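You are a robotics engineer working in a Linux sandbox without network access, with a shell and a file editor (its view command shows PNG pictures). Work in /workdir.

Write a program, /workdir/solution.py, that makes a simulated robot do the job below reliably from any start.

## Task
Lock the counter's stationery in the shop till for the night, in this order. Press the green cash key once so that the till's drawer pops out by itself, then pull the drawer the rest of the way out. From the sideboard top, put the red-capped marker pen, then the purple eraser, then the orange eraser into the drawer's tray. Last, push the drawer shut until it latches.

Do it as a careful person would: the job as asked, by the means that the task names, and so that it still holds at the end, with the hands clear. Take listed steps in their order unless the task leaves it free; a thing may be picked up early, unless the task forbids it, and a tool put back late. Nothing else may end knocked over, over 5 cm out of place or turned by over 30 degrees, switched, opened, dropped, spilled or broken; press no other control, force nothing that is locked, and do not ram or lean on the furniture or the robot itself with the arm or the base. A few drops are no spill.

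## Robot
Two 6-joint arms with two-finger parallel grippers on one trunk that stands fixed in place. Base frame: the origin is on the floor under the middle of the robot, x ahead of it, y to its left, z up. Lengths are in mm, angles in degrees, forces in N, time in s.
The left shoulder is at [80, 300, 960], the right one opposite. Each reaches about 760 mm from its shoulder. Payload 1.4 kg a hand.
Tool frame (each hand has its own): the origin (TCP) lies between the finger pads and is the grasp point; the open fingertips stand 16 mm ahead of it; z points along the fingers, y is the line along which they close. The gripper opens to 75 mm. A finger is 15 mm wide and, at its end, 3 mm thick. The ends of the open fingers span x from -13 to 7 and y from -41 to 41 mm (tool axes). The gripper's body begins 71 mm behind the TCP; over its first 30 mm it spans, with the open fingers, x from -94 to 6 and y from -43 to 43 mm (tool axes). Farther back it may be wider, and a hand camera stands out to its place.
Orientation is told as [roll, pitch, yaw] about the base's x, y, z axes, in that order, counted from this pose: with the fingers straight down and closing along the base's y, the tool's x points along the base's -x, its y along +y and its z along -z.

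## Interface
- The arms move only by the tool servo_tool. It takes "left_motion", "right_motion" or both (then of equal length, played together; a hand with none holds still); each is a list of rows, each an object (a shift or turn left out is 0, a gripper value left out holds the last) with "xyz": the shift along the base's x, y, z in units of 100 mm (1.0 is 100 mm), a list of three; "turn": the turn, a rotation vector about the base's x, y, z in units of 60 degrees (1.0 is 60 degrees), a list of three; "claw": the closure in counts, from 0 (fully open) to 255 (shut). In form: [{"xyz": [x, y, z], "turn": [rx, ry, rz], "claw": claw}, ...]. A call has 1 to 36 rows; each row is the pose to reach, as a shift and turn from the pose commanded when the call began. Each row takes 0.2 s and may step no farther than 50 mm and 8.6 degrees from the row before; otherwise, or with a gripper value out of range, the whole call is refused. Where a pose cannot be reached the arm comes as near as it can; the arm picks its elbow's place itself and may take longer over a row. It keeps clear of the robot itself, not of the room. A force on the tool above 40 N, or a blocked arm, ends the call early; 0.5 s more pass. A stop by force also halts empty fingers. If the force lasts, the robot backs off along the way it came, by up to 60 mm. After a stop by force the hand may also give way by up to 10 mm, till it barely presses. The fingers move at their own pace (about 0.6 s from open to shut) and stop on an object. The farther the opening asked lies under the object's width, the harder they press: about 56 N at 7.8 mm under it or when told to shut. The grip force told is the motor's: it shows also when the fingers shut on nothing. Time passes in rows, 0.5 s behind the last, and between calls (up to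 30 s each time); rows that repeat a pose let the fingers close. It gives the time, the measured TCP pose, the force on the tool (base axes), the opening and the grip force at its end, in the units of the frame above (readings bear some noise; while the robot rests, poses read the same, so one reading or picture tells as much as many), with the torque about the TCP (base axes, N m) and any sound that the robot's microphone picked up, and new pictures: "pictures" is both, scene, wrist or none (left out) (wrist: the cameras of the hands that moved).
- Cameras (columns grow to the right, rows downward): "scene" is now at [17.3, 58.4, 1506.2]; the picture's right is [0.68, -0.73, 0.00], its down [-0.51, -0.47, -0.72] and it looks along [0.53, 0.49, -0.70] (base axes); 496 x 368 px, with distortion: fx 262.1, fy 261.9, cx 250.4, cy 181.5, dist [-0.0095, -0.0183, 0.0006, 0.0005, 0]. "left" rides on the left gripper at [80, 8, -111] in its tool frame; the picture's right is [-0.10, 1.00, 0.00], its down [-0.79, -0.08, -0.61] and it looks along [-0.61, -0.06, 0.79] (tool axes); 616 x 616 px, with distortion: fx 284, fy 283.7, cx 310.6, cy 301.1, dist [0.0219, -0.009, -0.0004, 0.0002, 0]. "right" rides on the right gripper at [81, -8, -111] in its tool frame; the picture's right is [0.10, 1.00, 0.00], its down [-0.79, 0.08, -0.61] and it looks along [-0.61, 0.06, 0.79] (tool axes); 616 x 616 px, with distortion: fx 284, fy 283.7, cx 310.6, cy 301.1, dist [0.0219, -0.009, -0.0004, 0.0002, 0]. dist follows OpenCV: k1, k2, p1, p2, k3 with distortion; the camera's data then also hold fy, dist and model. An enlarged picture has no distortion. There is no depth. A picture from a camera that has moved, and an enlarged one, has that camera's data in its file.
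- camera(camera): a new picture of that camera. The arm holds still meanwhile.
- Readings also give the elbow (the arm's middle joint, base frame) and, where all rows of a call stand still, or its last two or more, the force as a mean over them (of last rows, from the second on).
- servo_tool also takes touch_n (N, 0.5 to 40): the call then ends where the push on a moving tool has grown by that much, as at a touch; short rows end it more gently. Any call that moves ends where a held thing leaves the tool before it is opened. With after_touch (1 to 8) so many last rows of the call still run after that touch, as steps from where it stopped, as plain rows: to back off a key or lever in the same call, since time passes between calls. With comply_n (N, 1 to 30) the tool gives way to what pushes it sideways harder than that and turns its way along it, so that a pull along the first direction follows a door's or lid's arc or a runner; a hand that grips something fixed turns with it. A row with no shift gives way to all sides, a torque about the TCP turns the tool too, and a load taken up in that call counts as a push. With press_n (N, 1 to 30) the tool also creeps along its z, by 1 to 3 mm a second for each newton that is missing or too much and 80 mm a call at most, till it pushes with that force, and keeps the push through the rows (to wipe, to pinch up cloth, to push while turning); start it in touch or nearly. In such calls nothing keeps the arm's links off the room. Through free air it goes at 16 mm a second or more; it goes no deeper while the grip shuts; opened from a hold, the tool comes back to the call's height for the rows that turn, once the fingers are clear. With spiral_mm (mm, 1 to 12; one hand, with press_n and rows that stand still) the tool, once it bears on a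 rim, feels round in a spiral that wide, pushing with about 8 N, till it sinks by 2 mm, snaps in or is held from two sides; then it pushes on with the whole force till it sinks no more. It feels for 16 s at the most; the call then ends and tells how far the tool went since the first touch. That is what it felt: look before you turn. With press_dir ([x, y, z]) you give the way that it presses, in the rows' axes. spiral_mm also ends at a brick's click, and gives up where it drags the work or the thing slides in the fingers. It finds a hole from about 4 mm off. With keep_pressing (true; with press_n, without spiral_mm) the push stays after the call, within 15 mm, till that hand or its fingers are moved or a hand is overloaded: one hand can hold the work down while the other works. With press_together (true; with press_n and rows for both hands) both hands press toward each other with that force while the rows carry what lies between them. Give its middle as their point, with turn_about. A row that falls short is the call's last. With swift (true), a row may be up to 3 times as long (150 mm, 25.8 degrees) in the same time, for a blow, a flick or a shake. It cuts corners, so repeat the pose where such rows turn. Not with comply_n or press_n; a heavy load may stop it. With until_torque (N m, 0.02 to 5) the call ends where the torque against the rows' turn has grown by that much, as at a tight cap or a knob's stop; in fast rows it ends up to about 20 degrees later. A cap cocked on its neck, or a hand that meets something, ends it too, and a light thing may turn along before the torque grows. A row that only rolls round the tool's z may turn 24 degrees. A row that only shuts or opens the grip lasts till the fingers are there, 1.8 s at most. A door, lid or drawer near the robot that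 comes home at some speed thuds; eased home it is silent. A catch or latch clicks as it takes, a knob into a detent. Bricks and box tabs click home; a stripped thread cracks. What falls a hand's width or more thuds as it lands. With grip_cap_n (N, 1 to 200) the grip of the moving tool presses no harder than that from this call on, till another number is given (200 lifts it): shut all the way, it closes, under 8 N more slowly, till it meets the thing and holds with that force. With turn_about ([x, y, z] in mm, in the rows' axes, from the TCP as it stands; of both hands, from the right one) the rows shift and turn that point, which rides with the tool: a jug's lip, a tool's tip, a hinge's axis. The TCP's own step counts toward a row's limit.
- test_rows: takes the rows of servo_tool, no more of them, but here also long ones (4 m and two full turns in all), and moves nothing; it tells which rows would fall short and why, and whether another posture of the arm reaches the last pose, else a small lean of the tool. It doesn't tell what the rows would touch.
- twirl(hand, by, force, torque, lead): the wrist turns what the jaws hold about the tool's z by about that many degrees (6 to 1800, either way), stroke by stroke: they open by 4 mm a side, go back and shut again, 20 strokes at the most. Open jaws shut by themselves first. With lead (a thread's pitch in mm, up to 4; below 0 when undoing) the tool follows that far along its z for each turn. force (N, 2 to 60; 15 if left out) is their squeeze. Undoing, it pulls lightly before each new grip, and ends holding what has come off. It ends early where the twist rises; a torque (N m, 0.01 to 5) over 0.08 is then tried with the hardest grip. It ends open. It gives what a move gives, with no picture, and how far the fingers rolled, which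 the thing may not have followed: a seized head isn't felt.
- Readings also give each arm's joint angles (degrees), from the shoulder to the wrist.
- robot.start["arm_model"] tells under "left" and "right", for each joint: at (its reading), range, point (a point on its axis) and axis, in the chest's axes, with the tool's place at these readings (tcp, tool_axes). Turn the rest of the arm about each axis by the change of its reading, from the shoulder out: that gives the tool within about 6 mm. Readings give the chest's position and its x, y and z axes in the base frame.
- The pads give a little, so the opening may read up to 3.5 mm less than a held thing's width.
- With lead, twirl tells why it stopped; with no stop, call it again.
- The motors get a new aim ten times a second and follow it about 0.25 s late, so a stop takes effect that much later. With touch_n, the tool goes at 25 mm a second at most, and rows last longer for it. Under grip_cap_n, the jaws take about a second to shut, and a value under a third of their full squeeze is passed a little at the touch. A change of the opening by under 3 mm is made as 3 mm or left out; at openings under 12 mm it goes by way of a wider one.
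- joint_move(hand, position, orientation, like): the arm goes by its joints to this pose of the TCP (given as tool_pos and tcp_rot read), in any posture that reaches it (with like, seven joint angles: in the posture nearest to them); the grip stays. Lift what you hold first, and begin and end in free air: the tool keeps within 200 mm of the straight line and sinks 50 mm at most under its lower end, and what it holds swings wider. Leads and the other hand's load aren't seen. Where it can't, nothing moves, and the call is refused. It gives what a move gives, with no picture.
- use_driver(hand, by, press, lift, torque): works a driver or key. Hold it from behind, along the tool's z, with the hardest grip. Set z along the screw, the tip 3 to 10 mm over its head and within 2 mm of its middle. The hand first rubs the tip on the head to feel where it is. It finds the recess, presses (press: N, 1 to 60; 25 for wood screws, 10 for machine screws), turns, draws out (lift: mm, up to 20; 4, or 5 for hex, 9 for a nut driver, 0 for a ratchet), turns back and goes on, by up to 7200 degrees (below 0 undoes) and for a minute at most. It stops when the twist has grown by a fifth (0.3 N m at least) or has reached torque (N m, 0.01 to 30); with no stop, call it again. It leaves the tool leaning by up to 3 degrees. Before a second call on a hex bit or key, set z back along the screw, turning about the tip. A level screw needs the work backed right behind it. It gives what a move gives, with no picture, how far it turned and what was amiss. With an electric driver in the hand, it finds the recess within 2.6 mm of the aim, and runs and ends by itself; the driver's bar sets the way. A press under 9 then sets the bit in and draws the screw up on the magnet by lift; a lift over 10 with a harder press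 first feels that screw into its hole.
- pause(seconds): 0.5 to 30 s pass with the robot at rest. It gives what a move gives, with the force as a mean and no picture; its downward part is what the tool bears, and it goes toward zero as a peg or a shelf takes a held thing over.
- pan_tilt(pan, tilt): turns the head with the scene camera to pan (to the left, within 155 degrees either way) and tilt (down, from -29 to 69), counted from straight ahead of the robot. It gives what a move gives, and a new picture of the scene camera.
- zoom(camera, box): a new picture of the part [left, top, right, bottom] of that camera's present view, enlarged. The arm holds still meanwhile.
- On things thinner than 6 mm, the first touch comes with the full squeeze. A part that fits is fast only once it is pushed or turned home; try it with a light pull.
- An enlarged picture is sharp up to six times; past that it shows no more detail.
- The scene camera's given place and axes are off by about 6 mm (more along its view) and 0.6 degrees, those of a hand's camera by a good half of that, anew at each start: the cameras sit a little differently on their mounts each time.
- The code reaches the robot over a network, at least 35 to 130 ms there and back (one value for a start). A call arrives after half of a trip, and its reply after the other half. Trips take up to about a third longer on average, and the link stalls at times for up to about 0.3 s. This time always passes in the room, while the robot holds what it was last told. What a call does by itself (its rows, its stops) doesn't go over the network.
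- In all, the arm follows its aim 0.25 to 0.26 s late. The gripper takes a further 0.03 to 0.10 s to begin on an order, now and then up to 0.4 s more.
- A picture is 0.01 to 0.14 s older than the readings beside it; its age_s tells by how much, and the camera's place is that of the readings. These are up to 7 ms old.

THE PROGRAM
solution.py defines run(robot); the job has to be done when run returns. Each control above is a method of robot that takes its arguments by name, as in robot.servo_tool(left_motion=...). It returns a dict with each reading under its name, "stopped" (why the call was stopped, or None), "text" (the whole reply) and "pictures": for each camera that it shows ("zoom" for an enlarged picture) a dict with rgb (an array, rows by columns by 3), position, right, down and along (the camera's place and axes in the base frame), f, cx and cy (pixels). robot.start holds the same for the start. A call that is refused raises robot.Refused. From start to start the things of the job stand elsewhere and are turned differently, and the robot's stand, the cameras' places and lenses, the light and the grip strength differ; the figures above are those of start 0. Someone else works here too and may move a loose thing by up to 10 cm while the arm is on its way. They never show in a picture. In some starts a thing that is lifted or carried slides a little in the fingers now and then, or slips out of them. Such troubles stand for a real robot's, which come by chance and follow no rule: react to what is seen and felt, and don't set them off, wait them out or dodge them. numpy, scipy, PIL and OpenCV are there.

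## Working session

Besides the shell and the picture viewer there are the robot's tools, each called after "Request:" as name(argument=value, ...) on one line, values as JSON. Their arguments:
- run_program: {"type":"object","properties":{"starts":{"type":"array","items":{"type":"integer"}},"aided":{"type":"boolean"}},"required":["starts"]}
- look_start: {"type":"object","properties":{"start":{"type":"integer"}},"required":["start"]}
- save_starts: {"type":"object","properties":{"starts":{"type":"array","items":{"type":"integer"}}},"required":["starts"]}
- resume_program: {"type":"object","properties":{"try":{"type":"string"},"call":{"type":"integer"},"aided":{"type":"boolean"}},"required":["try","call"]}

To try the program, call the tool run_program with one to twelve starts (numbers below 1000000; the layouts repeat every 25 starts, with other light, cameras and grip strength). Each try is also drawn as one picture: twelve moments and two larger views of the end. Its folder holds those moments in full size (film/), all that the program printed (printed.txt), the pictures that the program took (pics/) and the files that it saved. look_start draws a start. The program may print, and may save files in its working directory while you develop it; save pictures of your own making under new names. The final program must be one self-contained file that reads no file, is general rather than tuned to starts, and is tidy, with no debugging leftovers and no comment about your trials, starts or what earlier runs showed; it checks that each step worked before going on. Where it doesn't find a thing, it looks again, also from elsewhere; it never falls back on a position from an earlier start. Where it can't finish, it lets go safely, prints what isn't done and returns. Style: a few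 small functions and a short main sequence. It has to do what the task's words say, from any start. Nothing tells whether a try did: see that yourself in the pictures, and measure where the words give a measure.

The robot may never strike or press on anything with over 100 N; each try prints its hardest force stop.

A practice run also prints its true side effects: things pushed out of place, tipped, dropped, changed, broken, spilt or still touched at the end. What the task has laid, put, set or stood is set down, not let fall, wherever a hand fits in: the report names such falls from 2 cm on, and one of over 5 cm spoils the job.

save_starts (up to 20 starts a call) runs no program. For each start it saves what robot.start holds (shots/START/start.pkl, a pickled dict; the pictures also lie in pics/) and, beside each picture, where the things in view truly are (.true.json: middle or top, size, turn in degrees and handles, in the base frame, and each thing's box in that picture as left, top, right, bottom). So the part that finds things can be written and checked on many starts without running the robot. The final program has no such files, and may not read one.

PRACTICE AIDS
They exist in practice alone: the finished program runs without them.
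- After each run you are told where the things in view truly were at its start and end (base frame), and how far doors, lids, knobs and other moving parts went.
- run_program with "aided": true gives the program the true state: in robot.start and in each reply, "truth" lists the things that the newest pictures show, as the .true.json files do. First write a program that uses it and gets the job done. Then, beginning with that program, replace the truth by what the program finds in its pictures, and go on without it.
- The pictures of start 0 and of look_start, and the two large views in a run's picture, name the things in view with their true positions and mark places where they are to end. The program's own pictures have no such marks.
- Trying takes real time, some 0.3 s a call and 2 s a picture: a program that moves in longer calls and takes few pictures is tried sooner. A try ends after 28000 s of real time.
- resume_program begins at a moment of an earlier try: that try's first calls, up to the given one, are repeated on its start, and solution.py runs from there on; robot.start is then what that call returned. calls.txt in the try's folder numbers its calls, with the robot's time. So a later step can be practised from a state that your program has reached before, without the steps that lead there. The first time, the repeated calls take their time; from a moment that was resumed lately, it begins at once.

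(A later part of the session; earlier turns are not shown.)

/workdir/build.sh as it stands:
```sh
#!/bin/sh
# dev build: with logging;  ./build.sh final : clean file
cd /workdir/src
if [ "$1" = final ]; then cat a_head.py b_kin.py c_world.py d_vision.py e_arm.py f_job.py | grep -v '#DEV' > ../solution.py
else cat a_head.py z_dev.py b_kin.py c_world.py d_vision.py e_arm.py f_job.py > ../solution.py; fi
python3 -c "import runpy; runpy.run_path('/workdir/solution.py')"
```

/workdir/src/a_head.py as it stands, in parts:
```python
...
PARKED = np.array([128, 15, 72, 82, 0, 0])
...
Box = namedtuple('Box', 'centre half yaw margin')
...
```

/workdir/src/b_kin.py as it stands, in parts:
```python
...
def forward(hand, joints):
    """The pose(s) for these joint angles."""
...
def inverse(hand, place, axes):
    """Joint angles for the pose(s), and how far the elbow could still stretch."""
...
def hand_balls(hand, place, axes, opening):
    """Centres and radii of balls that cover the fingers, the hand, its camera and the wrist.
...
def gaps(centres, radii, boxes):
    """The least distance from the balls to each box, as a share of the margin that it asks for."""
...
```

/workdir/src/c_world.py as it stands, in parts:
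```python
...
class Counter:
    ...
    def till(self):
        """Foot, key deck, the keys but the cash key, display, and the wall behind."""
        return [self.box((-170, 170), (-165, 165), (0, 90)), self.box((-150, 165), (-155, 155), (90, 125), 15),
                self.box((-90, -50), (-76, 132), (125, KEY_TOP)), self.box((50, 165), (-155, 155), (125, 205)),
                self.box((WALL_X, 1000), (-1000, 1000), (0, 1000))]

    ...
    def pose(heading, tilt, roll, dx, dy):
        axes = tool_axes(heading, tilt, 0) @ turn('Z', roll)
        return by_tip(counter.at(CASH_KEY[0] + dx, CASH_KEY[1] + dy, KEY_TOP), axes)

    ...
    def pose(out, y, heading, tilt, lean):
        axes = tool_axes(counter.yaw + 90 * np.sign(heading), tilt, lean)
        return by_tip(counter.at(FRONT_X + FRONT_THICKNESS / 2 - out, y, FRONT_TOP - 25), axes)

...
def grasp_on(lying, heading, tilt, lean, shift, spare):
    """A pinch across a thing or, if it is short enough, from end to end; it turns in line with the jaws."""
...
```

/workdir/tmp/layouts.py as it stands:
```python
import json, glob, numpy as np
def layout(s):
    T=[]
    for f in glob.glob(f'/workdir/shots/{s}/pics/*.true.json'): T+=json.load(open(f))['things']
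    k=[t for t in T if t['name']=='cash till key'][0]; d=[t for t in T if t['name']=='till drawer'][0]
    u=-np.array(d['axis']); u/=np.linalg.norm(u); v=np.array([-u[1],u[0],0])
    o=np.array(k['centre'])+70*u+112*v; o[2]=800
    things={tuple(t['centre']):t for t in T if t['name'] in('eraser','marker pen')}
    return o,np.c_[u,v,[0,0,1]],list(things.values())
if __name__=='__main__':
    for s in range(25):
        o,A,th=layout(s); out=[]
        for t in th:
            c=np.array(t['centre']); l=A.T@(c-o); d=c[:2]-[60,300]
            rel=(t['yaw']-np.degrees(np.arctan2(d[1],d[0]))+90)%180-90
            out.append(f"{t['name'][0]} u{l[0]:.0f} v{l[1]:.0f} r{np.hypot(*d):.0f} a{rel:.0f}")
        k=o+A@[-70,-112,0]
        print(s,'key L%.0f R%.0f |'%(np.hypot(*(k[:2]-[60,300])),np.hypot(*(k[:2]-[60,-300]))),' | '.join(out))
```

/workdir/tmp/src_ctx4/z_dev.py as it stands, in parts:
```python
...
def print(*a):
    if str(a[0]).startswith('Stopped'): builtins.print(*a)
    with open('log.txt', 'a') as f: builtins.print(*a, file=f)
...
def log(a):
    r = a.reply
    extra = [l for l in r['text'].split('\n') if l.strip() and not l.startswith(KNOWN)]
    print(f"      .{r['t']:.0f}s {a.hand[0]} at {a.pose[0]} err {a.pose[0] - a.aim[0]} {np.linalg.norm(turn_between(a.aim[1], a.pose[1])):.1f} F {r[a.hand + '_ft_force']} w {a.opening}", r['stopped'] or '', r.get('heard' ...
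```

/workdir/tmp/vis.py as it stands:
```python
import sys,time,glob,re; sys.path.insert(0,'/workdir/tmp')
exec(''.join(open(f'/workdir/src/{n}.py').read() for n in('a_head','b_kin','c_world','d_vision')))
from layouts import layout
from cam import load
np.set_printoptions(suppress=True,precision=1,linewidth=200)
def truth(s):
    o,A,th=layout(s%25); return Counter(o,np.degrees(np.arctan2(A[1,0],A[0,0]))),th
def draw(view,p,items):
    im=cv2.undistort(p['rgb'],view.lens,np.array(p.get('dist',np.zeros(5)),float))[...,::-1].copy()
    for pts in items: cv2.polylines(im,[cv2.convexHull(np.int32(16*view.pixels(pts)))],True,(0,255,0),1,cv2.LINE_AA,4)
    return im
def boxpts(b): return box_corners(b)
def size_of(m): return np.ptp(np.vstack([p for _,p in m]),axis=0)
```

```bash
cd /workdir; python3 tmp/summ.py runs/019_start608 | cut -c1-260 | head -150; cat tmp/casttest.py
```

```text
019_start608 D-1 644s key c0.6 e(6,-1,10)s1.0 pr-3T D101 PULL w16 D147
 mar r c4.8 h-11>89 t46>45 det2.7 e(-1,4,-0)s0.9 t-3 w16 L-2 D147 d(129,268)z9 s0.9
 mar r c2.3 h-35>-96 t36>36 e(2,14,13)s0.9 t-3 w16 L-9 D147 d(1,12)z25 s0.8
 pur r c3.2 h7>0 t27>28 e(0,16,8)s1.0 t8 w0 <<232s right hand out of reach, approached as far as the arm can: r>> D147 d(77,304)z6 s0.9
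 pur r c4.1 h98>-94 t-5>4 det1.8 e(0,-2,-0)s0.6 t0 w21 L-3 D147 d(105,296)z6 s0.9
 pur r c2.1 h134>-94 t-9>3 e(-9,5,1)s0.9 t3 w21 L-1 D146 d(-1,15)z22 s0.9
 ora r c10.2 h5>-4 t51>39 det10.0 e(2,15,10)s0.9 <<404s stopped in row 1 (right hand): the force on the tool passed >> t5 w0 D158 d(265,141)z6 s0.9
 mar r c4.9 h-105>-97 t32>31 e(3,-2,5)s0.7 t-5 w16 L-5 D157 d(2,-5)z25 s0.8
 pur r c4.2 h-1>-4 t32>37 e(5,0,6)s0.9 t-1 w61 L3 D147 d(2,3)z22 s0.9
 ora r c11.0 h-9>-5 t52>36 det10.7 e(11,11,22)s0.8 t-9 w21 L29 D154 d(-4,-9)z22 s0.5
 PUSH 11T D9
 PUSH 10F D8
 PUSH 6F D-2
exec(open('/workdir/tmp/vis.py').read())
CASTS=[(1,1,1),(1.2,1,0.88),(0.82,1,1.12),(1,1.1,1),(1,0.9,1),(1.3,1.3,1.3),(0.65,0.65,0.65)]
def cast(p,g): return {**p,'rgb':np.uint8(np.clip(p['rgb']*np.array(g),0,255))}
R=sorted(glob.glob('runs/01[3-6]_*'))[int(sys.argv[1])::int(sys.argv[2])]
for r in R:
    Z=sorted(glob.glob(f'{r}/pics/*_zoom.png')); S=sorted(glob.glob(f'{r}/pics/*_scene.png')); s=r[-3:]+' '
    T,th=truth(int(r[-3:]))
    for g in CASTS:
        a=find(View(cast(load(S[1]),g)),KEY_ROW,TOP_Z+KEY_TOP,lambda p:np.hypot(*p[:2])<1100,0.25)
        ok=a and np.linalg.norm(a.place-T.at(*CASH_KEY))<40
        s+=f"| {'%.0f'%(10*a.share) if ok else 'X'}"
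        v=View(cast(load(Z[0]),g)); k=find(v,KEYS,TOP_Z+KEY_TOP,lambda p:True,0.6); t=k and till_at(v,k)
        if not t: s+=' NOKEY' if not k else ' NOLAST'; continue
        c,dz=t; G=white_balance(v.sample(v.rgb,Counter(k.place-turn('Z',k.yaw)@CASH_KEY,k.yaw).at(*np.mgrid[-130:-110:2,0:120:2],125)),DECK_TINT)
        s+=f' {10*k.share:.0f} '
        for z in (Z[2],Z[-1]):
            v=View(cast(load(z),g),G,dz*UP)
            for n,(sz,m) in THINGS.items():
                f=find(v,m,TOP_Z+sz[2]/2,lambda q:c.local(q)[1]>170 and c.local(q)[0]>-201,0.3)
                s+=f'{min(10*f.share,9):.0f}' if f else '.'
            s+=' '
    print(s,flush=True)
```

View /workdir/runs/019_start608/film.png

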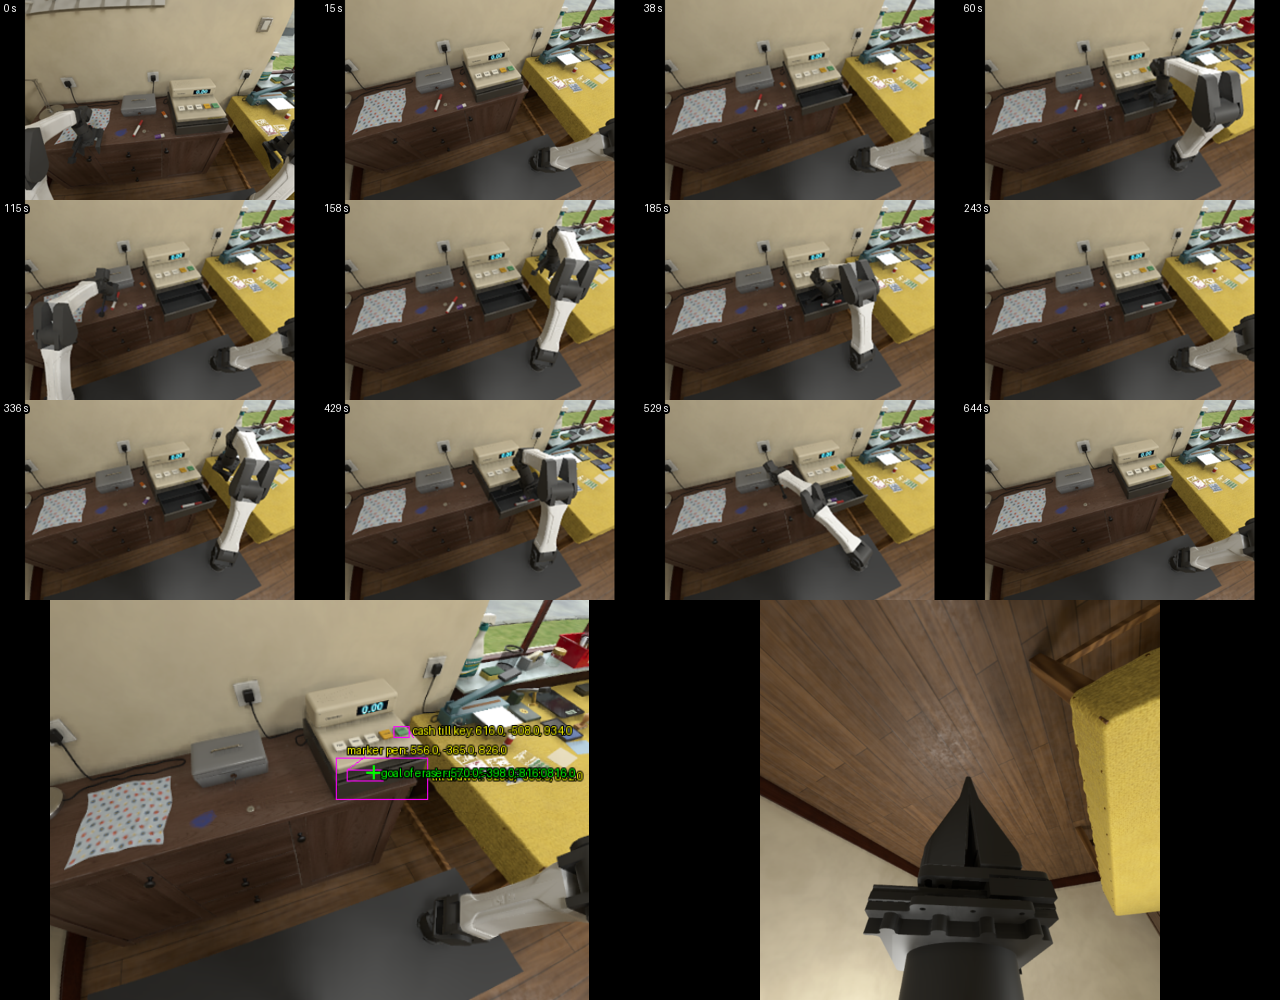

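```bash
cd /workdir && grep -n "CARRY\|SURVEY" runs/019_start608/log.txt | cut -c1-220; awk '/CARRY purple/{c++} c>=1' runs/019_start608/log.txt | cut -c1-260 | head -60
```

```text
10:SURVEY drawer -1.0
34:SURVEY drawer 101.0
63:SURVEY drawer 147.0
67:CARRY marker pen Plan(cost=np.float64(4.7642537079604415), hand='right', values=array([ -11.1,   46.4,   13.2,   -0.2,   33.7, -269.7,   50.3,   89. ,   45.4,    4.4]))
110:SURVEY drawer 147.0
114:CARRY marker pen Plan(cost=np.float64(2.3416837088901645), hand='right', values=array([ -35.4,   36.3,    8.3,   -0.1,   31.9, -276.2,  -47.1,  -96. ,   36.3,   -3.6]))
156:SURVEY drawer 147.0
160:CARRY purple eraser Plan(cost=np.float64(3.2309930480704234), hand='right', values=array([   7.1,   26.6,    0.1,   -0. ,   35.9, -241.4,  -61.4,    0.2,   28.1,   -1.4]))
185:SURVEY drawer 147.0
189:CARRY purple eraser Plan(cost=np.float64(4.06153631973535), hand='right', values=array([  97.7,   -4.6,  -10.4,    0. ,   18.5, -242.5,  -73. ,  -94.4,    3.7,    2. ]))
232:SURVEY drawer 147.0
236:CARRY purple eraser Plan(cost=np.float64(2.115183454959686), hand='right', values=array([ 134.2,   -9.2,   -2.7,    0.1,   35.9, -242.6,  -71.9,  -94.1,    3.1,    2.1]))
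275:SURVEY drawer 146.0
279:CARRY orange eraser Plan(cost=np.float64(10.231571991346506), hand='right', values=array([   4.9,   50.7,  -16.7,    0.2,    9. , -258.5,   65. ,   -4.5,   38.6,   -4.2]))
300:SURVEY drawer 158.0
304:CARRY marker pen Plan(cost=np.float64(4.85267185263312), hand='right', values=array([-104.6,   31.6,   -7.7,   -0.3,   15.8, -280.6,  -47.6,  -96.7,   31.2,   -4.1]))
343:SURVEY drawer 157.0
347:CARRY purple eraser Plan(cost=np.float64(4.228053688526679), hand='right', values=array([  -0.9,   32.5,   -0.3,   -0. ,   35.9, -245. ,  -61.4,   -4. ,   37.1,    1.4]))
382:SURVEY drawer 147.0
386:CARRY orange eraser Plan(cost=np.float64(11.00015329791228), hand='right', values=array([  -9. ,   52.2,   -7.6,    0.1,    9. , -260.1,   46.8,   -5.1,   36.5,   -5.3]))
422:SURVEY drawer 154.0
449:SURVEY drawer 9.0
482:SURVEY drawer 8.0
513:SURVEY drawer -2.0
CARRY purple eraser Plan(cost=np.float64(3.2309930480704234), hand='right', values=array([   7.1,   26.6,    0.1,   -0. ,   35.9, -241.4,  -61.4,    0.2,   28.1,   -1.4]))
   looks 2 [0. 0. 0.]
   travel (0, 8) 0.0
      .218s r at [ 455.6 -500.9  995.1] err [-3.2 -0.3  1.7] 0.3 F [-4.9, 2.1, -2.2] w 74.4   right joints allow a turn about the tool's z of: [100.0, -130.0]
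      .221s r at [497.4 -56.  906.2] err [0.4 0.1 4.8] 0.6 F [-4.0, -2.1, -0.3] w 74.4   right joints allow a turn about the tool's z of: [90.0, -140.0]
      .222s r at [499.3 -43.1 917.2] err [ 0.1 -1.5  2.9] 0.6 F [-7.0, -5.3, -1.2] w 74.4   right joints allow a turn about the tool's z of: [90.0, -140.0]
   close_in 85 (array([ 1.7, 17.7,  9.4]), np.float64(-2.8), np.float64(0.96))
      .223s r at [506.5 -37.1 874.8] err [2.1 0.6 8.7] 0.8 F [0.6, -0.8, 1.5] w 74.4   right joints allow a turn about the tool's z of: [90.0, -140.0]
   close_in 40 (array([ 0.1, 16.3,  8.3]), np.float64(-2.9), np.float64(0.96))
      .224s r at [503.3 -39.4 867.9] err [ 0.4 -0.3  2.9] 0.2 F [0.8, 0.3, 0.8] w 74.4   right joints allow a turn about the tool's z of: [90.0, -140.0]
      .225s r at [509.8 -36.2 846.1] err [1.8 2.2 8.7] 0.9 F [3.8, 1.8, 1.2] w 74.4   right joints allow a turn about the tool's z of: [90.0, -140.0]
      .226s r at [508.4 -38.2 840.7] err [1.4 1.5 7.3] 0.7 F [4.3, 3.3, 2.4] w 74.4   right joints allow a turn about the tool's z of: [90.0, -140.0]
      .226s r at [508.2 -37.6 837.7] err [1.4 2.2 8.3] 0.9 F [-0.7, 0.4, 1.8] w 74.4   right joints allow a turn about the tool's z of: [90.0, -140.0]
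      .227s r at [508.4 -37.9 834.7] err [1.7 2.4 9.3] 0.9 F [1.1, 0.2, 2.5] w 74.4   right joints allow a turn about the tool's z of: [90.0, -140.0]
      .228s r at [509.7 -37.9 834. ] err [ 3.2  2.7 12.6] 1.2 F [3.1, 1.7, 4.4] w 74.4   right joints allow a turn about the tool's z of: [90.0, -140.0]
      .229s r at [511.2 -37.6 834. ] err [ 4.7  3.  16.6] 1.7 F [2.2, 1.9, 5.7] w 74.4   right joints allow a turn about the tool's z of: [90.0, -140.0]
      .229s r at [513.  -37.6 833.5] err [ 6.5  3.  20.1] 2.2 F [2.3, 1.5, 6.3] w 74.4   right joints allow a turn about the tool's z of: [90.0, -140.0]
      .231s r at [519.4 -33.9 835.8] err [12.9  6.7 22.4] 3.9 F [1.9, 1.2, 5.7] w 0.0   right joints allow a turn about the tool's z of: [90.0, -140.0]
   touched 8.12969075015144 [11.4  4.5 10.4] width 0.0
      .232s r at [519.5 -33.9 837.5] err [13.   6.7 24.1] 4.1 F [0.8, -1.3, 0.3] w 75.0   right hand out of reach, approached as far as the arm can: row 1 (row 1: the arm can't take that pose from this posture; short by 0.0 mm and 4.0 degrees) right joints all
      .234s r at [499.8 -41.9 865. ] err [-1.8 -2.7 -9.9] 2.9 F [4.5, 3.0, -1.3] w 75.0   right joints allow a turn about the tool's z of: [90.0, -140.0]
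      .235s r at [495.4 -42.4 905.4] err [-1.  -2.5 -9.2] 2.9 F [2.3, 1.5, -2.0] w 75.0   right joints allow a turn about the tool's z of: [90.0, -140.0]
   travel (8, 0) 0.0
      .240s r at [ 274.5 -652.8 1012.4] err [ 0.  -0.5 -3.1] 3.8 F [4.6, -6.1, 2.8] w 75.0   right joints allow a turn about the tool's z of: [110.0, -130.0]
      .243s r at [-146.  -565.8 1041.8] err [-1.2 -3.7 -1.7] 3.9 F [-4.1, -5.6, 2.9] w 75.0   right joints allow a turn about the tool's z of: [120.0, -120.0]
SURVEY drawer 147.0
   seen marker pen [-275.6  -35.6   25. ] 85 0.8 base [ 410.  -354.7  825. ]
   seen purple eraser [-164.4  243.     6. ] -85 0.95 base [520.1 -75.7 806. ]
   seen orange eraser [  5.9 209.3   6. ] -160 0.86 base [ 690.6 -108.7  806. ]
CARRY purple eraser Plan(cost=np.float64(4.06153631973535), hand='right', values=array([  97.7,   -4.6,  -10.4,    0. ,   18.5, -242.5,  -73. ,  -94.4,    3.7,    2. ]))
  detour Plan(cost=np.float64(1.8399541481682107), hand='left', values=array([ -80.1,   44.7,   -5.9,   -0. ,   35.9, -145. ,  225.1,  -48.5,   44.7,   -1.5]))
   looks 2 [-20.   0.   0.]
   travel (0, 0) 0.0
      .276s l at [444.7 567.9 970.4] err [-2.4  0.3  3.9] 0.5 F [-4.3, -3.1, -0.9] w 59.5   left joints allow a turn about the tool's z of: [100.0, -140.0]
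      .280s l at [498.9 -47.9 904.2] err [0.6 1.7 4.2] 0.6 F [4.7, -2.0, 1.7] w 59.5   left joints allow a turn about the tool's z of: [80.0, -160.0]
      .281s l at [496.6 -46.2 898.3] err [-0.9 -0.8 -1.4] 0.6 F [-1.3, 0.1, 0.7] w 59.5   left joints allow a turn about the tool's z of: [80.0, -160.0]
   close_in 85 (array([-0.6,  1.5,  2.4]), np.float64(1.3), np.float64(0.73))
      .282s l at [515.2 -57.6 862.2] err [-3.2  0.1  3.8] 0.5 F [-11.5, 6.1, -0.3] w 59.5   left joints allow a turn about the tool's z of: [80.0, -160.0]
   close_in 40 (array([ 0.5, -2. , -0. ]), np.float64(-0.1), np.float64(0.64))
      .283s l at [518.  -60.1 859.5] err [-1.5  1.2  3.5] 0.3 F [-8.6, 3.6, -1.0] w 59.5   left joints allow a turn about the tool's z of: [80.0, -160.0]
      .284s l at [522.6 -67.  837. ] err [2.5 2.9 8. ] 0.7 F [-1.8, 2.4, 1.3] w 59.5   left joints allow a turn about the tool's z of: [80.0, -160.0]
      .285s l at [521.3 -71.  833.8] err [2.7 0.6 8.8] 0.9 F [-2.7, 2.2, 1.6] w 59.5   left joints allow a turn about the tool's z of: [80.0, -160.0]
      .286s l at [520.2 -70.3 828.4] err [2.3 0.6 7.4] 0.7 F [-4.9, 3.5, 1.0] w 59.5   left joints allow a turn about the tool's z of: [80.0, -160.0]
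      .286s l at [521.  -70.9 827. ] err [ 3.2 -0.3 10. ] 0.9 F [0.7, 0.2, 1.9] w 59.5   left joints allow a turn about the tool's z of: [80.0, -160.0]
      .287s l at [520.6 -70.8 822.8] err [ 2.8 -0.2  9.8] 0.9 F [0.2, 0.1, 1.8] w 59.5   left joints allow a turn about the tool's z of: [80.0, -160.0]
      .288s l at [520.2 -70.5 819.3] err [ 2.7 -0.4 10.3] 0.8 F [0.1, -0.2, 1.2] w 59.5   left joints allow a turn about the tool's z of: [80.0, -160.0]
      .289s l at [520.3 -70.3 817.5] err [ 2.8 -0.6 12.5] 0.9 F [-2.3, 2.0, 2.2] w 59.2   left joints allow a turn about the tool's z of: [80.0, -160.0]
      .290s l at [520.3 -70.5 817.3] err [ 2.8 -0.8 16.3] 0.9 F [0.4, 0.8, 4.5] w 59.2   left joints allow a turn about the tool's z of: [80.0, -160.0]
      .291s l at [523.6 -72.1 816.2] err [ 6.1 -2.4 15.2] 1.9 F [-3.7, 0.9, 3.2] w 20.8   left joints allow a turn about the tool's z of: [80.0, -160.0]
   touched 0.34378591263998715 [ 3.5 -2.2 -0.8] width 20.8
      .292s l at [518.1 -68.3 823.6] err [-2.   1.6 -5.4] 0.6 F [-5.6, 3.4, -2.1] w 20.8   left joints allow a turn about the tool's z of: [80.0, -160.0]
      .293s l at [535.5 -17.5 851. ] err [ -3.7   1.5 -14.8] 1.9 F [-4.4, 0.1, -2.7] w 20.8   left joints allow a turn about the tool's z of: [70.0, -160.0]
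   travel (0, 0) 0.0
      .295s l at [533.8 -86.7 906.9] err [ -0.8   2.1 -11. ] 1.3 F [0.1, 1.2, -0.3] w 20.8   left joints allow a turn about the tool's z of: [110.0, -120.0]
      .297s l at [535.3 -88.2 845.2] err [0.7 0.6 7.3] 0.4 F [3.6, -2.9, 1.6] w 20.8   left joints allow a turn about the tool's z of: [110.0, -120.0]
      .298s l at [534.8 -88.2 841. ] err [0.6 0.9 7.1] 0.4 F [1.2, -1.2, 2.6] w 20.8   left joints allow a turn about the tool's z of: [110.0, -120.0]
      .298s l at [534.6 -89.  838.3] err [0.5 0.4 8.4] 0.5 F [1.0, -0.9, 2.0] w 20.8   left joints allow a turn about the tool's z of: [110.0, -120.0]
      .299s l at [535.  -89.1 833.9] err [0.8 0.2 8. ] 0.5 F [-0.4, 1.0, 1.1] w 20.8   left joints allow a turn about the tool's z of: [110.0, -120.0]
      .300s l at [534.8 -89.2 830.1] err [ 0.9 -0.1  8.2] 0.4 F [0.3, 1.1, 2.2] w 20.8   left joints allow a turn about the tool's z of: [110.0, -120.0]
      .301s l at [534.  -88.5 824.6] err [0.2 0.3 6.7] 0.4 F [3.6, -2.5, 1.5] w 20.8   left joints allow a turn about the tool's z of: [110.0, -120.0]
```

```bash
cd /workdir && awk '/CARRY orange/{c++} c>=1' runs/019_start608/log.txt | cut -c1-330 | head -50
```

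```text
CARRY orange eraser Plan(cost=np.float64(10.231571991346506), hand='right', values=array([   4.9,   50.7,  -16.7,    0.2,    9. , -258.5,   65. ,   -4.5,   38.6,   -4.2]))
  detour Plan(cost=np.float64(9.956023747734145), hand='right', values=array([   3.4,   51. ,  -16.6,    0.1,    9. , -144.9,  225.2,  -32. ,   48.2,   -2.7]))
   looks 2 [0. 0. 0.]
   travel (0, 8) 0.0
      .394s r at [ 392.3 -690.2 1007.6] err [-0.2  5.8  2.4] 0.4 F [-4.4, 3.8, -1.7] w 35.0   right joints allow a turn about the tool's z of: [120.0, -120.0]
      .399s r at [664.1 -99.4 905.3] err [-0.8  4.1  4.8] 0.4 F [-12.9, -7.3, -1.4] w 35.0   right joints allow a turn about the tool's z of: [120.0, -120.0]
      .400s r at [655.8 -98.1 891. ] err [ -0.    0.5 -10.8] 1.6 F [9.0, 3.6, -0.8] w 35.0   right joints allow a turn about the tool's z of: [120.0, -120.0]
   close_in 85 (array([ 0.4, 15.3, 13.5]), np.float64(-1.7), np.float64(0.83))
      .401s r at [677.4 -87.4 874.3] err [1.1 2.4 3.9] 0.3 F [-10.7, -6.0, -0.4] w 35.0   right joints allow a turn about the tool's z of: [120.0, -120.0]
   close_in 40 (array([ 1.9, 15.4, 10.2]), np.float64(-0.9), np.float64(0.88))
      .402s r at [680.6 -86.  876.6] err [2.8 3.8 9.5] 0.9 F [1.1, -0.2, 1.8] w 35.0   right joints allow a turn about the tool's z of: [120.0, -120.0]
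      .403s r at [689.6 -85.2 847.9] err [2.  6.  7.5] 0.9 F [-10.9, -4.6, 0.1] w 35.0   right joints allow a turn about the tool's z of: [120.0, -120.0]
      .404s r at [688.  -86.6 833.6] err [0. 0. 0.] 0.0 F [4.1, 2.2, 1.3] w 35.0 stopped in row 1 (right hand): the force on the tool passed its limit at 40 N (the readings are from after the stop); the commanded pose is now the measured one  right joints allow a turn about the tool's z of: [120.0, -120.0] stops so far: 1, the h
      .405s r at [690.7 -85.8 837.7] err [2.7 0.8 4.1] 0.9 F [-0.6, -1.1, 0.0] w 0.0   right joints allow a turn about the tool's z of: [120.0, -120.0] stops so far: 1, the hardest at 40 N
   touched 5.23671937418078 [3.1 5.4 9.3] width 0.0
      .406s r at [687.4 -87.2 835.7] err [-0.6 -0.6  2.1] 0.1 F [-4.9, -3.0, -0.1] w 35.0   right joints allow a turn about the tool's z of: [120.0, -120.0] stops so far: 1, the hardest at 40 N
      .407s r at [675.7 -91.  869.1] err [ 0.3 -1.6 -7.7] 0.8 F [11.3, 5.8, -0.9] w 35.0   right joints allow a turn about the tool's z of: [120.0, -120.0] stops so far: 1, the hardest at 40 N
      .408s r at [663.8 -92.1 900.3] err [ -1.7  -4.1 -15.3] 2.0 F [-6.1, -3.5, -3.3] w 35.0   right joints allow a turn about the tool's z of: [120.0, -120.0] stops so far: 1, the hardest at 40 N
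   travel (4, 4) 0.0
      .413s r at [ 349.1 -719.5 1012. ] err [ 1.  -2.8 -4.9] 0.8 F [7.5, -7.7, 5.0] w 35.0   right joints allow a turn about the tool's z of: [120.0, -120.0] stops so far: 1, the hardest at 40 N
      .418s r at [-145.9 -562.7 1047.9] err [-1.1 -0.6  4.4] 0.7 F [-0.4, -1.2, 1.5] w 35.0   right joints allow a turn about the tool's z of: [120.0, -120.0] stops so far: 1, the hardest at 40 N
SURVEY drawer 158.0
   seen marker pen [-286.7 -121.3   25. ] 86 0.52 base [ 399.2 -440.5  825. ]
   seen purple eraser [-247.9 -143.3   22. ] 90 0.91 base [ 438.2 -462.4  822. ]
   seen orange eraser [  6.6 206.2   6. ] -164 0.88 base [ 691.2 -111.9  806. ]
CARRY marker pen Plan(cost=np.float64(4.85267185263312), hand='right', values=array([-104.6,   31.6,   -7.7,   -0.3,   15.8, -280.6,  -47.6,  -96.7,   31.2,   -4.1]))
   looks 2 [-20. -20.   0.]
   travel (0, 0) 0.0
      .429s r at [ 389.5 -425.8  919.5] err [ 0.5 -0.7  1.3] 1.1 F [4.1, -0.2, 2.1] w 35.0   right joints allow a turn about the tool's z of: [20.0, -220.0] stops so far: 1, the hardest at 40 N
      .429s r at [ 387.8 -410.4  925.5] err [-3.1 -0.7 -2.9] 0.7 F [-4.3, 0.1, -2.9] w 35.0   right joints allow a turn about the tool's z of: [20.0, -220.0] stops so far: 1, the hardest at 40 N
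   close_in 85 (array([ 3.7, -1.4,  8.8]), np.float64(-0.6), np.float64(0.66))
      .431s r at [ 409.1 -414.2  886.3] err [-0.4 -1.3  3.8] 1.0 F [1.1, -1.1, 2.3] w 35.0   right joints allow a turn about the tool's z of: [20.0, -220.0] stops so far: 1, the hardest at 40 N
   close_in 40 (array([ 2.8, -1.6,  4.8]), np.float64(-1.3), np.float64(0.69))
      .432s r at [ 408.8 -414.   883.2] err [ 0.2 -1.   4.7] 1.0 F [0.7, -0.3, 2.2] w 35.0   right joints allow a turn about the tool's z of: [20.0, -220.0] stops so far: 1, the hardest at 40 N
      .433s r at [ 408.5 -416.9  855.2] err [2.8 1.8 4.2] 1.3 F [0.2, 0.7, 1.0] w 35.0   right joints allow a turn about the tool's z of: [20.0, -220.0] stops so far: 1, the hardest at 40 N
      .433s r at [ 406.3 -418.   850.6] err [2.3 1.7 3.6] 1.2 F [0.8, 0.3, 2.5] w 35.0   right joints allow a turn about the tool's z of: [20.0, -220.0] stops so far: 1, the hardest at 40 N
      .434s r at [ 404.7 -418.9  846.9] err [1.  1.2 3.9] 1.0 F [-2.2, 1.2, 1.4] w 35.0   right joints allow a turn about the tool's z of: [20.0, -220.0] stops so far: 1, the hardest at 40 N
      .435s r at [ 405.8 -418.8  842.9] err [1.6 1.2 3.9] 0.9 F [0.2, 0.4, 1.9] w 35.0   right joints allow a turn about the tool's z of: [20.0, -220.0] stops so far: 1, the hardest at 40 N
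      .436s r at [ 406.4 -419.   839.1] err [2.2 0.9 4.1] 1.0 F [0.4, 0.8, 1.4] w 35.0   right joints allow a turn about the tool's z of: [20.0, -220.0] stops so far: 1, the hardest at 40 N
      .437s r at [ 405.5 -418.9  835.4] err [1.7 0.8 4.4] 0.9 F [1.3, 2.2, 2.3] w 35.0   right joints allow a turn about the tool's z of: [20.0, -220.0] stops so far: 1, the hardest at 40 N
      .437s r at [ 406.  -419.1  834.9] err [2.1 0.5 7.9] 1.0 F [0.8, 1.3, 3.9] w 35.0   right joints allow a turn about the tool's z of: [20.0, -220.0] stops so far: 1, the hardest at 40 N
      .438s r at [ 406.5 -419.1  834.4] err [ 2.6  0.5 11.4] 1.1 F [-0.2, 1.2, 5.2] w 35.0   right joints allow a turn about the tool's z of: [20.0, -220.0] stops so far: 1, the hardest at 40 N
      .439s r at [ 407.1 -419.5  832.9] err [3.2 0.1 9.9] 1.1 F [1.2, 0.2, 4.5] w 15.5   right joints allow a turn about the tool's z of: [20.0, -220.0] stops so far: 1, the hardest at 40 N
   touched -4.60829419203958 [ 1.4 -0.8 -6.1] width 15.5
      .440s r at [ 401.4 -417.7  844.9] err [-4.3  1.  -6.1] 1.4 F [2.5, -0.2, -2.2] w 15.5   right joints allow a turn about the tool's z of: [20.0, -220.0] stops so far: 1, the hardest at 40 N
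      .441s r at [ 416.2 -413.7  884.5] err [-3.1 -2.1 -3.9] 0.8 F [1.9, -0.2, -1.9] w 15.5   right joints allow a turn about the tool's z of: [20.0, -220.0] stops so far: 1, the hardest at 40 N
   travel (4, 0) 0.0
      .443s r at [ 410.1 -346.8  935.5] err [ 0.3 -2.9 -2.4] 0.5 F [4.3, -0.7, 0.0] w 15.5   right joints allow a turn about the tool's z of: [20.0, -220.0] stops so far: 1, the hardest at 40 N
      .444s r at [ 411.2 -345.6  861.8] err [ 1.4 -1.7  3.9] 0.7 F [0.0, -0.9, 2.1] w 15.5   right joints allow a turn about the tool's z of: [20.0, -220.0] stops so far: 1, the hardest at 40 N
      .445s r at [ 410.3 -345.5  858.3] err [ 1.3 -2.6  4.4] 0.7 F [-0.6, 0.0, 1.3] w 15.5   right joints allow a turn about the tool's z of: [10.0, -220.0] stops so far: 1, the hardest at 40 N
```

```bash
cd /workdir && ls runs/019_start608/pics | grep -v json | tr '\n' ' '; echo; grep -n "camera\|zoom" runs/019_start608/calls.txt | sed -n 20,50p | cut -c1-150; cat tmp/show.sh; cat tmp/grid.py
```

```text
000_left.png 000_right.png 000_scene.png 009_scene.png 010_scene.png 011_zoom.png 012_zoom.png 013_zoom.png 018_right.png 020_right.png 034_zoom.png 035_zoom.png 060_zoom.png 061_zoom.png 066_left.png 069_left.png 104_zoom.png 105_zoom.png 110_right.png 112_right.png 146_zoom.png 147_zoom.png 152_right.png 154_right.png 171_zoom.png 172_zoom.png 177_left.png 179_left.png 211_zoom.png 212_zoom.png 217_right.png 219_right.png 248_zoom.png 249_zoom.png 254_right.png 256_right.png 266_zoom.png 267_zoom.png 271_right.png 273_right.png 302_zoom.png 303_zoom.png 306_right.png 334_zoom.png 335_zoom.png 339_right.png 341_right.png 365_zoom.png 366_zoom.png 387_zoom.png 388_zoom.png 418_zoom.png 419_zoom.png 447_zoom.png 448_zoom.png 
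146:146 243.3 s zoom
147:147 243.5 s zoom
151:151 280.8 s camera
153:153 282.1 s camera
183:183 318.2 s zoom
184:184 318.4 s zoom
188:188 340.9 s camera
190:190 342.1 s camera
217:217 376.0 s zoom
218:218 376.2 s zoom
222:222 399.7 s camera
224:224 401.0 s camera
234:234 417.8 s zoom
235:235 417.9 s zoom
238:238 429.4 s camera
240:240 430.7 s camera
268:268 460.0 s zoom
269:269 460.1 s zoom
272:272 472.4 s camera
298:298 501.3 s zoom
299:299 501.5 s zoom
303:303 525.1 s camera
305:305 526.4 s camera
328:328 553.7 s zoom
329:329 554.0 s zoom
349:349 579.2 s zoom
350:350 579.4 s zoom
379:379 613.8 s zoom
380:380 614.0 s zoom
407:407 644.1 s zoom
408:408 644.3 s zoom
#!/bin/sh
# show.sh dir pattern before after
grep -m${5:-1} "$2" -B$3 -A$4 $1/log.txt | sed 's/\(left\|right\) joints allow.*//; s/np.float64//g; s/array//g; s/  */ /g' | cut -c1-170
import sys, cv2, numpy as np
# usage: grid.py out cols scale files...
out, cols, sc = sys.argv[1], int(sys.argv[2]), float(sys.argv[3])
ims=[]
for f in sys.argv[4:]:
    im=cv2.imread(f); im=cv2.resize(im,None,fx=sc,fy=sc,interpolation=cv2.INTER_AREA if sc<1 else cv2.INTER_CUBIC)
    lab='/'.join(f.split('/')[-3:][::2]) if f.count('/')>=2 else f
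    cv2.putText(im,lab,(3,12),0,0.42,(0,255,255),1); ims.append(im)
h=max(i.shape[0] for i in ims); w=max(i.shape[1] for i in ims)
rows=-(-len(ims)//cols)
G=np.zeros((rows*h,cols*w,3),np.uint8)
for k,im in enumerate(ims):
    G[k//cols*h:k//cols*h+im.shape[0],k%cols*w:k%cols*w+im.shape[1]]=im
cv2.imwrite(out,G)
```

```bash
cd /workdir && P=runs/019_start608/pics && python3 tmp/grid.py tmp/g.png 3 0.7 $P/249_zoom.png $P/254_right.png $P/256_right.png $P/267_zoom.png $P/152_right.png $P/154_right.png; sed -n 219,234p runs/019_start608/calls.txt | cut -c1-200
```

```text
219 394.4 s servo_tool
220 398.9 s servo_tool
221 399.7 s servo_tool
222 399.7 s camera
223 400.9 s servo_tool
224 401.0 s camera
225 401.9 s servo_tool
226 402.9 s servo_tool
227 404.0 s servo_tool
228 405.0 s servo_tool
229 405.9 s servo_tool
230 407.4 s servo_tool
231 408.4 s servo_tool
232 413.0 s servo_tool
233 417.6 s servo_tool
234 417.8 s zoom
```

View /workdir/tmp/g.png

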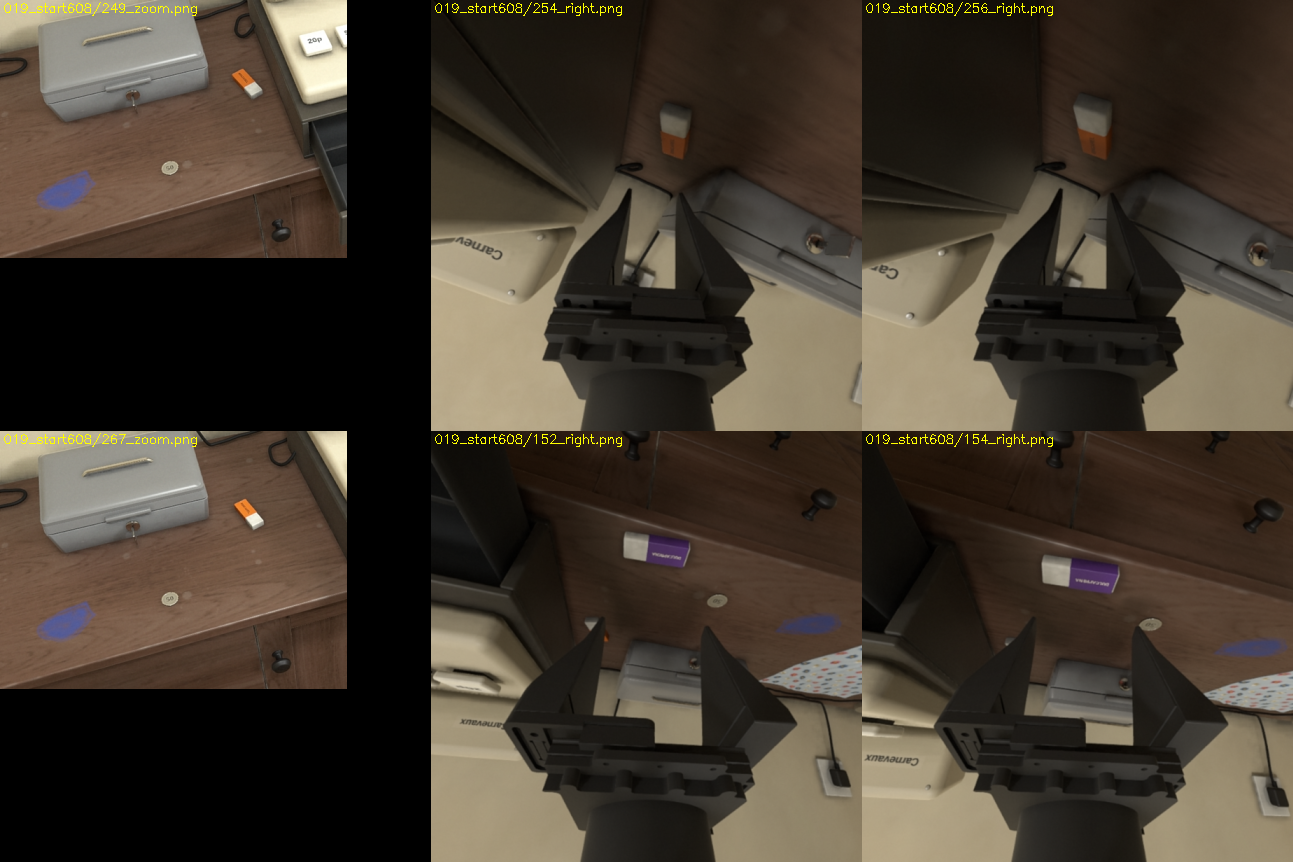

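```bash
cd /workdir && cat > solution.py <<'E'
def run(robot):
    robot.camera(camera='scene')
    robot.camera(camera='right')
E
```

```text
(no output)
```

Request:
resume_program(try="runs/019_start608", call=231)

```text
start 608: the program ran to its end; ended at 409 s after 2 calls; force stops 1, the hardest at 40 N; side effects: none; picture: runs/020_start608/film.png
truly, at the start (base frame, mm): cash till key middle [610.0, -432.0, 934.0], slid to -0.0 (shut 0.0, open 4.0); till drawer middle [626.0, -320.0, 832.0], slid to 0.0 (shut 0.0, open 150.0); marker pen middle [586.0, 81.0, 808.0], turned -24.0 degrees; eraser middle [508.0, -56.0, 806.0], turned -83.0 degrees; eraser middle [686.0, -110.0, 806.0], turned -161.0 degrees; floral cotton square middle [672.0, 437.0, 801.0], its own corners [[522.0, 592.0, 801.0], [518.0, 310.0, 803.0], [804.0, 294.0, 801.0], [810.0, 577.0, 803.0]], 100% lying open; coin middle [560.0, 40.0, 801.0], turned -90.0 degrees; bag of carded red buttons middle [520.0, -825.0, 765.0], turned -86.0 degrees; top sideboard drawer middle [632.0, 160.0, 630.0], slid to 0.0 (shut 0.0, open 308.0); cash box key middle [689.0, 69.0, 836.0], turned to 0.0 degrees (shut 0.0, open 90.0); bag of carded blue buttons middle [455.0, -925.0, 765.0], turned -95.0 degrees; cash box lid middle [778.0, 70.0, 876.0], turned to -0.0 degrees (shut 0.0, open 105.0)
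truly, at the end (base frame, mm): cash till key middle [610.0, -432.0, 934.0], slid to -0.0 (shut 0.0, open 4.0); till drawer middle [478.0, -320.0, 832.0], slid to 147.5 (shut 0.0, open 150.0); marker pen middle [400.0, -355.0, 825.0], turned -96.0 degrees; eraser middle [436.0, -378.0, 822.0], turned 87.0 degrees; eraser middle [686.0, -113.0, 806.0], turned -164.0 degrees; twenty pence till key middle [610.0, -208.0, 934.0], slid to -0.0 (shut 0.0, open 4.0); cash box key middle [689.0, 69.0, 836.0], turned to 0.0 degrees (shut 0.0, open 90.0); fifty pence till key middle [610.0, -264.0, 934.0], slid to -0.0 (shut 0.0, open 4.0); coin middle [560.0, 40.0, 801.0], turned -90.0 degrees; cash box lid middle [778.0, 70.0, 876.0], turned to -0.0 degrees (shut 0.0, open 105.0); cash box middle [780.0, 70.0, 826.0], turned -90.0 degrees; shop till middle [680.0, -320.0, 902.0], turned -90.0 degrees; one pound fifty till key middle [610.0, -320.0, 934.0], slid to -0.0 (shut 0.0, open 4.0); shop till plug middle [898.0, -50.0, 1000.0], turned -90.0 degrees; shop till cord middle [875.0, -230.0, 818.0]; clear till key middle [610.0, -376.0, 934.0], slid to -0.0 (shut 0.0, open 4.0)
truly, parts that move: cash till key slides from 0 (shut) to 4 (open) mm: -0 at the start, -0 to 4 on the way, -0 at the end; till drawer slides from 0 (shut) to 150 (open) mm: 0 at the start, 0 to 150 on the way, 147.5 at the end; top sideboard drawer slides from 0 (shut) to 308 (open) mm: 0 at the start, 0 to 0 on the way, 0 at the end; cash box key turns from 0 (shut) to 90 (open) degrees: 0 at the start, 0 to 0 on the way, 0 at the end; cash box lid turns from 0 (shut) to 105 (open) degrees: -0 at the start, -0 to -0 on the way, -0 at the end; clear till key slides from 0 (shut) to 4 (open) mm: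 -0 at the start, -0 to -0 on the way, -0 at the end; one pound fifty till key slides from 0 (shut) to 4 (open) mm: -0 at the start, -0 to -0 on the way, -0 at the end; fifty pence till key slides from 0 (shut) to 4 (open) mm: -0 at the start, -0 to -0 on the way, -0 at the end
```

```bash
cd /workdir && ./build.sh; cat tmp/vis.py | head -30; grep -m3 "TILL\|close_in" runs/019_start608/log.txt | cut -c1-200
cat > tmp/t608.py <<'E'
exec(open('/workdir/tmp/vis.py').read())
T,th=truth(8); T.drawer=147
lying=Box(np.array([690.6,-108.7,806.]),np.array([31,11,6.]),-160,10)
g=grasp_on(lying,*map(np.float64,[4.9,50.7,-16.7,0.2,9.]))
aim=(np.array([665.5,-88.,915.6]),g.pose[1])
hand='right'
start=inverse(hand,*aim)[0]; end=PARKED*[-1,1,1,1,1,1]
print(start)
back=np.array([0,-1,0,0,0,0])
for off in ([0,0,0],[-2,-15,-10],[-2,-15,-25]):
  for l in (4,8,14,22):
    stops=[start,start+l*back,end+4*back,end]
    out=[]
    for a,b in itertools.pairwise(stops):
        p,ax=forward(hand,np.linspace(a,b,120))
        c,r=hand_balls(hand,p,ax,35)
        bx=T.till()
        out.append((gaps(c+off,r,bx)*[b.margin for b in bx]).min(0).round())
    print(off,l,out[0],out[1])
E
python3 tmp/t608.py
```

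```text
import sys,time,glob,re; sys.path.insert(0,'/workdir/tmp')
exec(''.join(open(f'/workdir/src/{n}.py').read() for n in('a_head','b_kin','c_world','d_vision')))
from layouts import layout
from cam import load
np.set_printoptions(suppress=True,precision=1,linewidth=200)
def truth(s):
    o,A,th=layout(s%25); return Counter(o,np.degrees(np.arctan2(A[1,0],A[0,0]))),th
def draw(view,p,items):
    im=cv2.undistort(p['rgb'],view.lens,np.array(p.get('dist',np.zeros(5)),float))[...,::-1].copy()
    for pts in items: cv2.polylines(im,[cv2.convexHull(np.int32(16*view.pixels(pts)))],True,(0,255,0),1,cv2.LINE_AA,4)
    return im
def boxpts(b): return box_corners(b)
def size_of(m): return np.ptp(np.vstack([p for _,p in m]),axis=0)
TILL [ 681.1 -317.4  800. ] 0.22342419015698778 0.8048947670049529
   close_in 85 (array([ 6.2, -1.3, 11.9]), np.float64(-1.5), np.float64(0.98))
   close_in 40 (array([ 5.8, -0.9, 10.4]), np.float64(-1.3), np.float64(0.99))
[25.9 61.1 40.1 31.5 26.6  1.2]
[0, 0, 0] 4 [ 45.  43.  59.  73. 189.] [ 56.  22.  37.  32. 165.]
[0, 0, 0] 8 [ 45.  43.  59.  73. 189.] [ 93.  59.  63.  34. 173.]
[0, 0, 0] 14 [ 45.  43.  59.  73. 189.] [141. 107. 108.  62. 188.]
[0, 0, 0] 22 [ 45.  43.  59.  73. 189.] [204. 169. 169. 131. 207.]
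[-2, -15, -10] 4 [ 27.  25.  43.  64. 191.] [ 45.  11.  31.  31. 167.]
[-2, -15, -10] 8 [ 27.  25.  43.  64. 191.] [ 81.  47.  55.  36. 175.]
[-2, -15, -10] 14 [ 27.  25.  43.  64. 191.] [130.  96.  99.  57. 190.]
[-2, -15, -10] 22 [ 27.  25.  43.  64. 191.] [194. 160. 161. 123. 209.]
[-2, -15, -25] 4 [ 20.  19.  42.  64. 191.] [ 30.  -4.  20.  27. 167.]
[-2, -15, -25] 8 [ 20.  19.  42.  64. 191.] [ 66.  33.  43.  36. 175.]
[-2, -15, -25] 14 [ 20.  19.  42.  64. 191.] [115.  81.  85.  49. 190.]
[-2, -15, -25] 22 [ 20.  19.  42.  64. 191.] [179. 145. 146. 111. 209.]
```

```bash
cd /workdir && cat > tmp/moved.py <<'E'
import glob,re,numpy as np
n=0
for r in sorted(glob.glob('runs/01[2-9]_*')):
    try: L=open(r+'/log.txt').read().split('\n')
    except: continue
    n+=1
    last={}; cur=None; touched=False; ev=[]
    for l in L:
        if l.startswith('CARRY'): cur=l[6:l.index(' Plan')]; touched=False
        if l.startswith(('PRESS','PULL','PUSH')): cur=l[:4]; touched=False
        if 'touched' in l: touched=True
        m=re.match(r'   seen (\w+ \w+) \[(.*?)\] (\S+)',l)
        if m:
            p=np.array(m[2].split(),float)
            if m[1] in last and not (m[1]==cur and touched) and p[1]>170 and np.linalg.norm((p-last[m[1]])[:2])>12:
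                ev.append(f'{m[1][:3]} {np.linalg.norm((p-last[m[1]])[:2]):.0f} during {cur}')
            last[m[1]]=p
    if ev: print(r[5:],ev)
print(n)
E
python3 tmp/moved.py
```

```text
012_start308 ['pur 97 during purple eraser']
012_start325 ['mar 95 during marker pen']
013_start315 ['ora 86 during orange eraser']
014_start322 ['mar 70 during marker pen']
014_start345 ['pur 64 during purple eraser']
016_start348 ['pur 73 during purple eraser']
019_start604 ['pur 91 during purple eraser']
51
```

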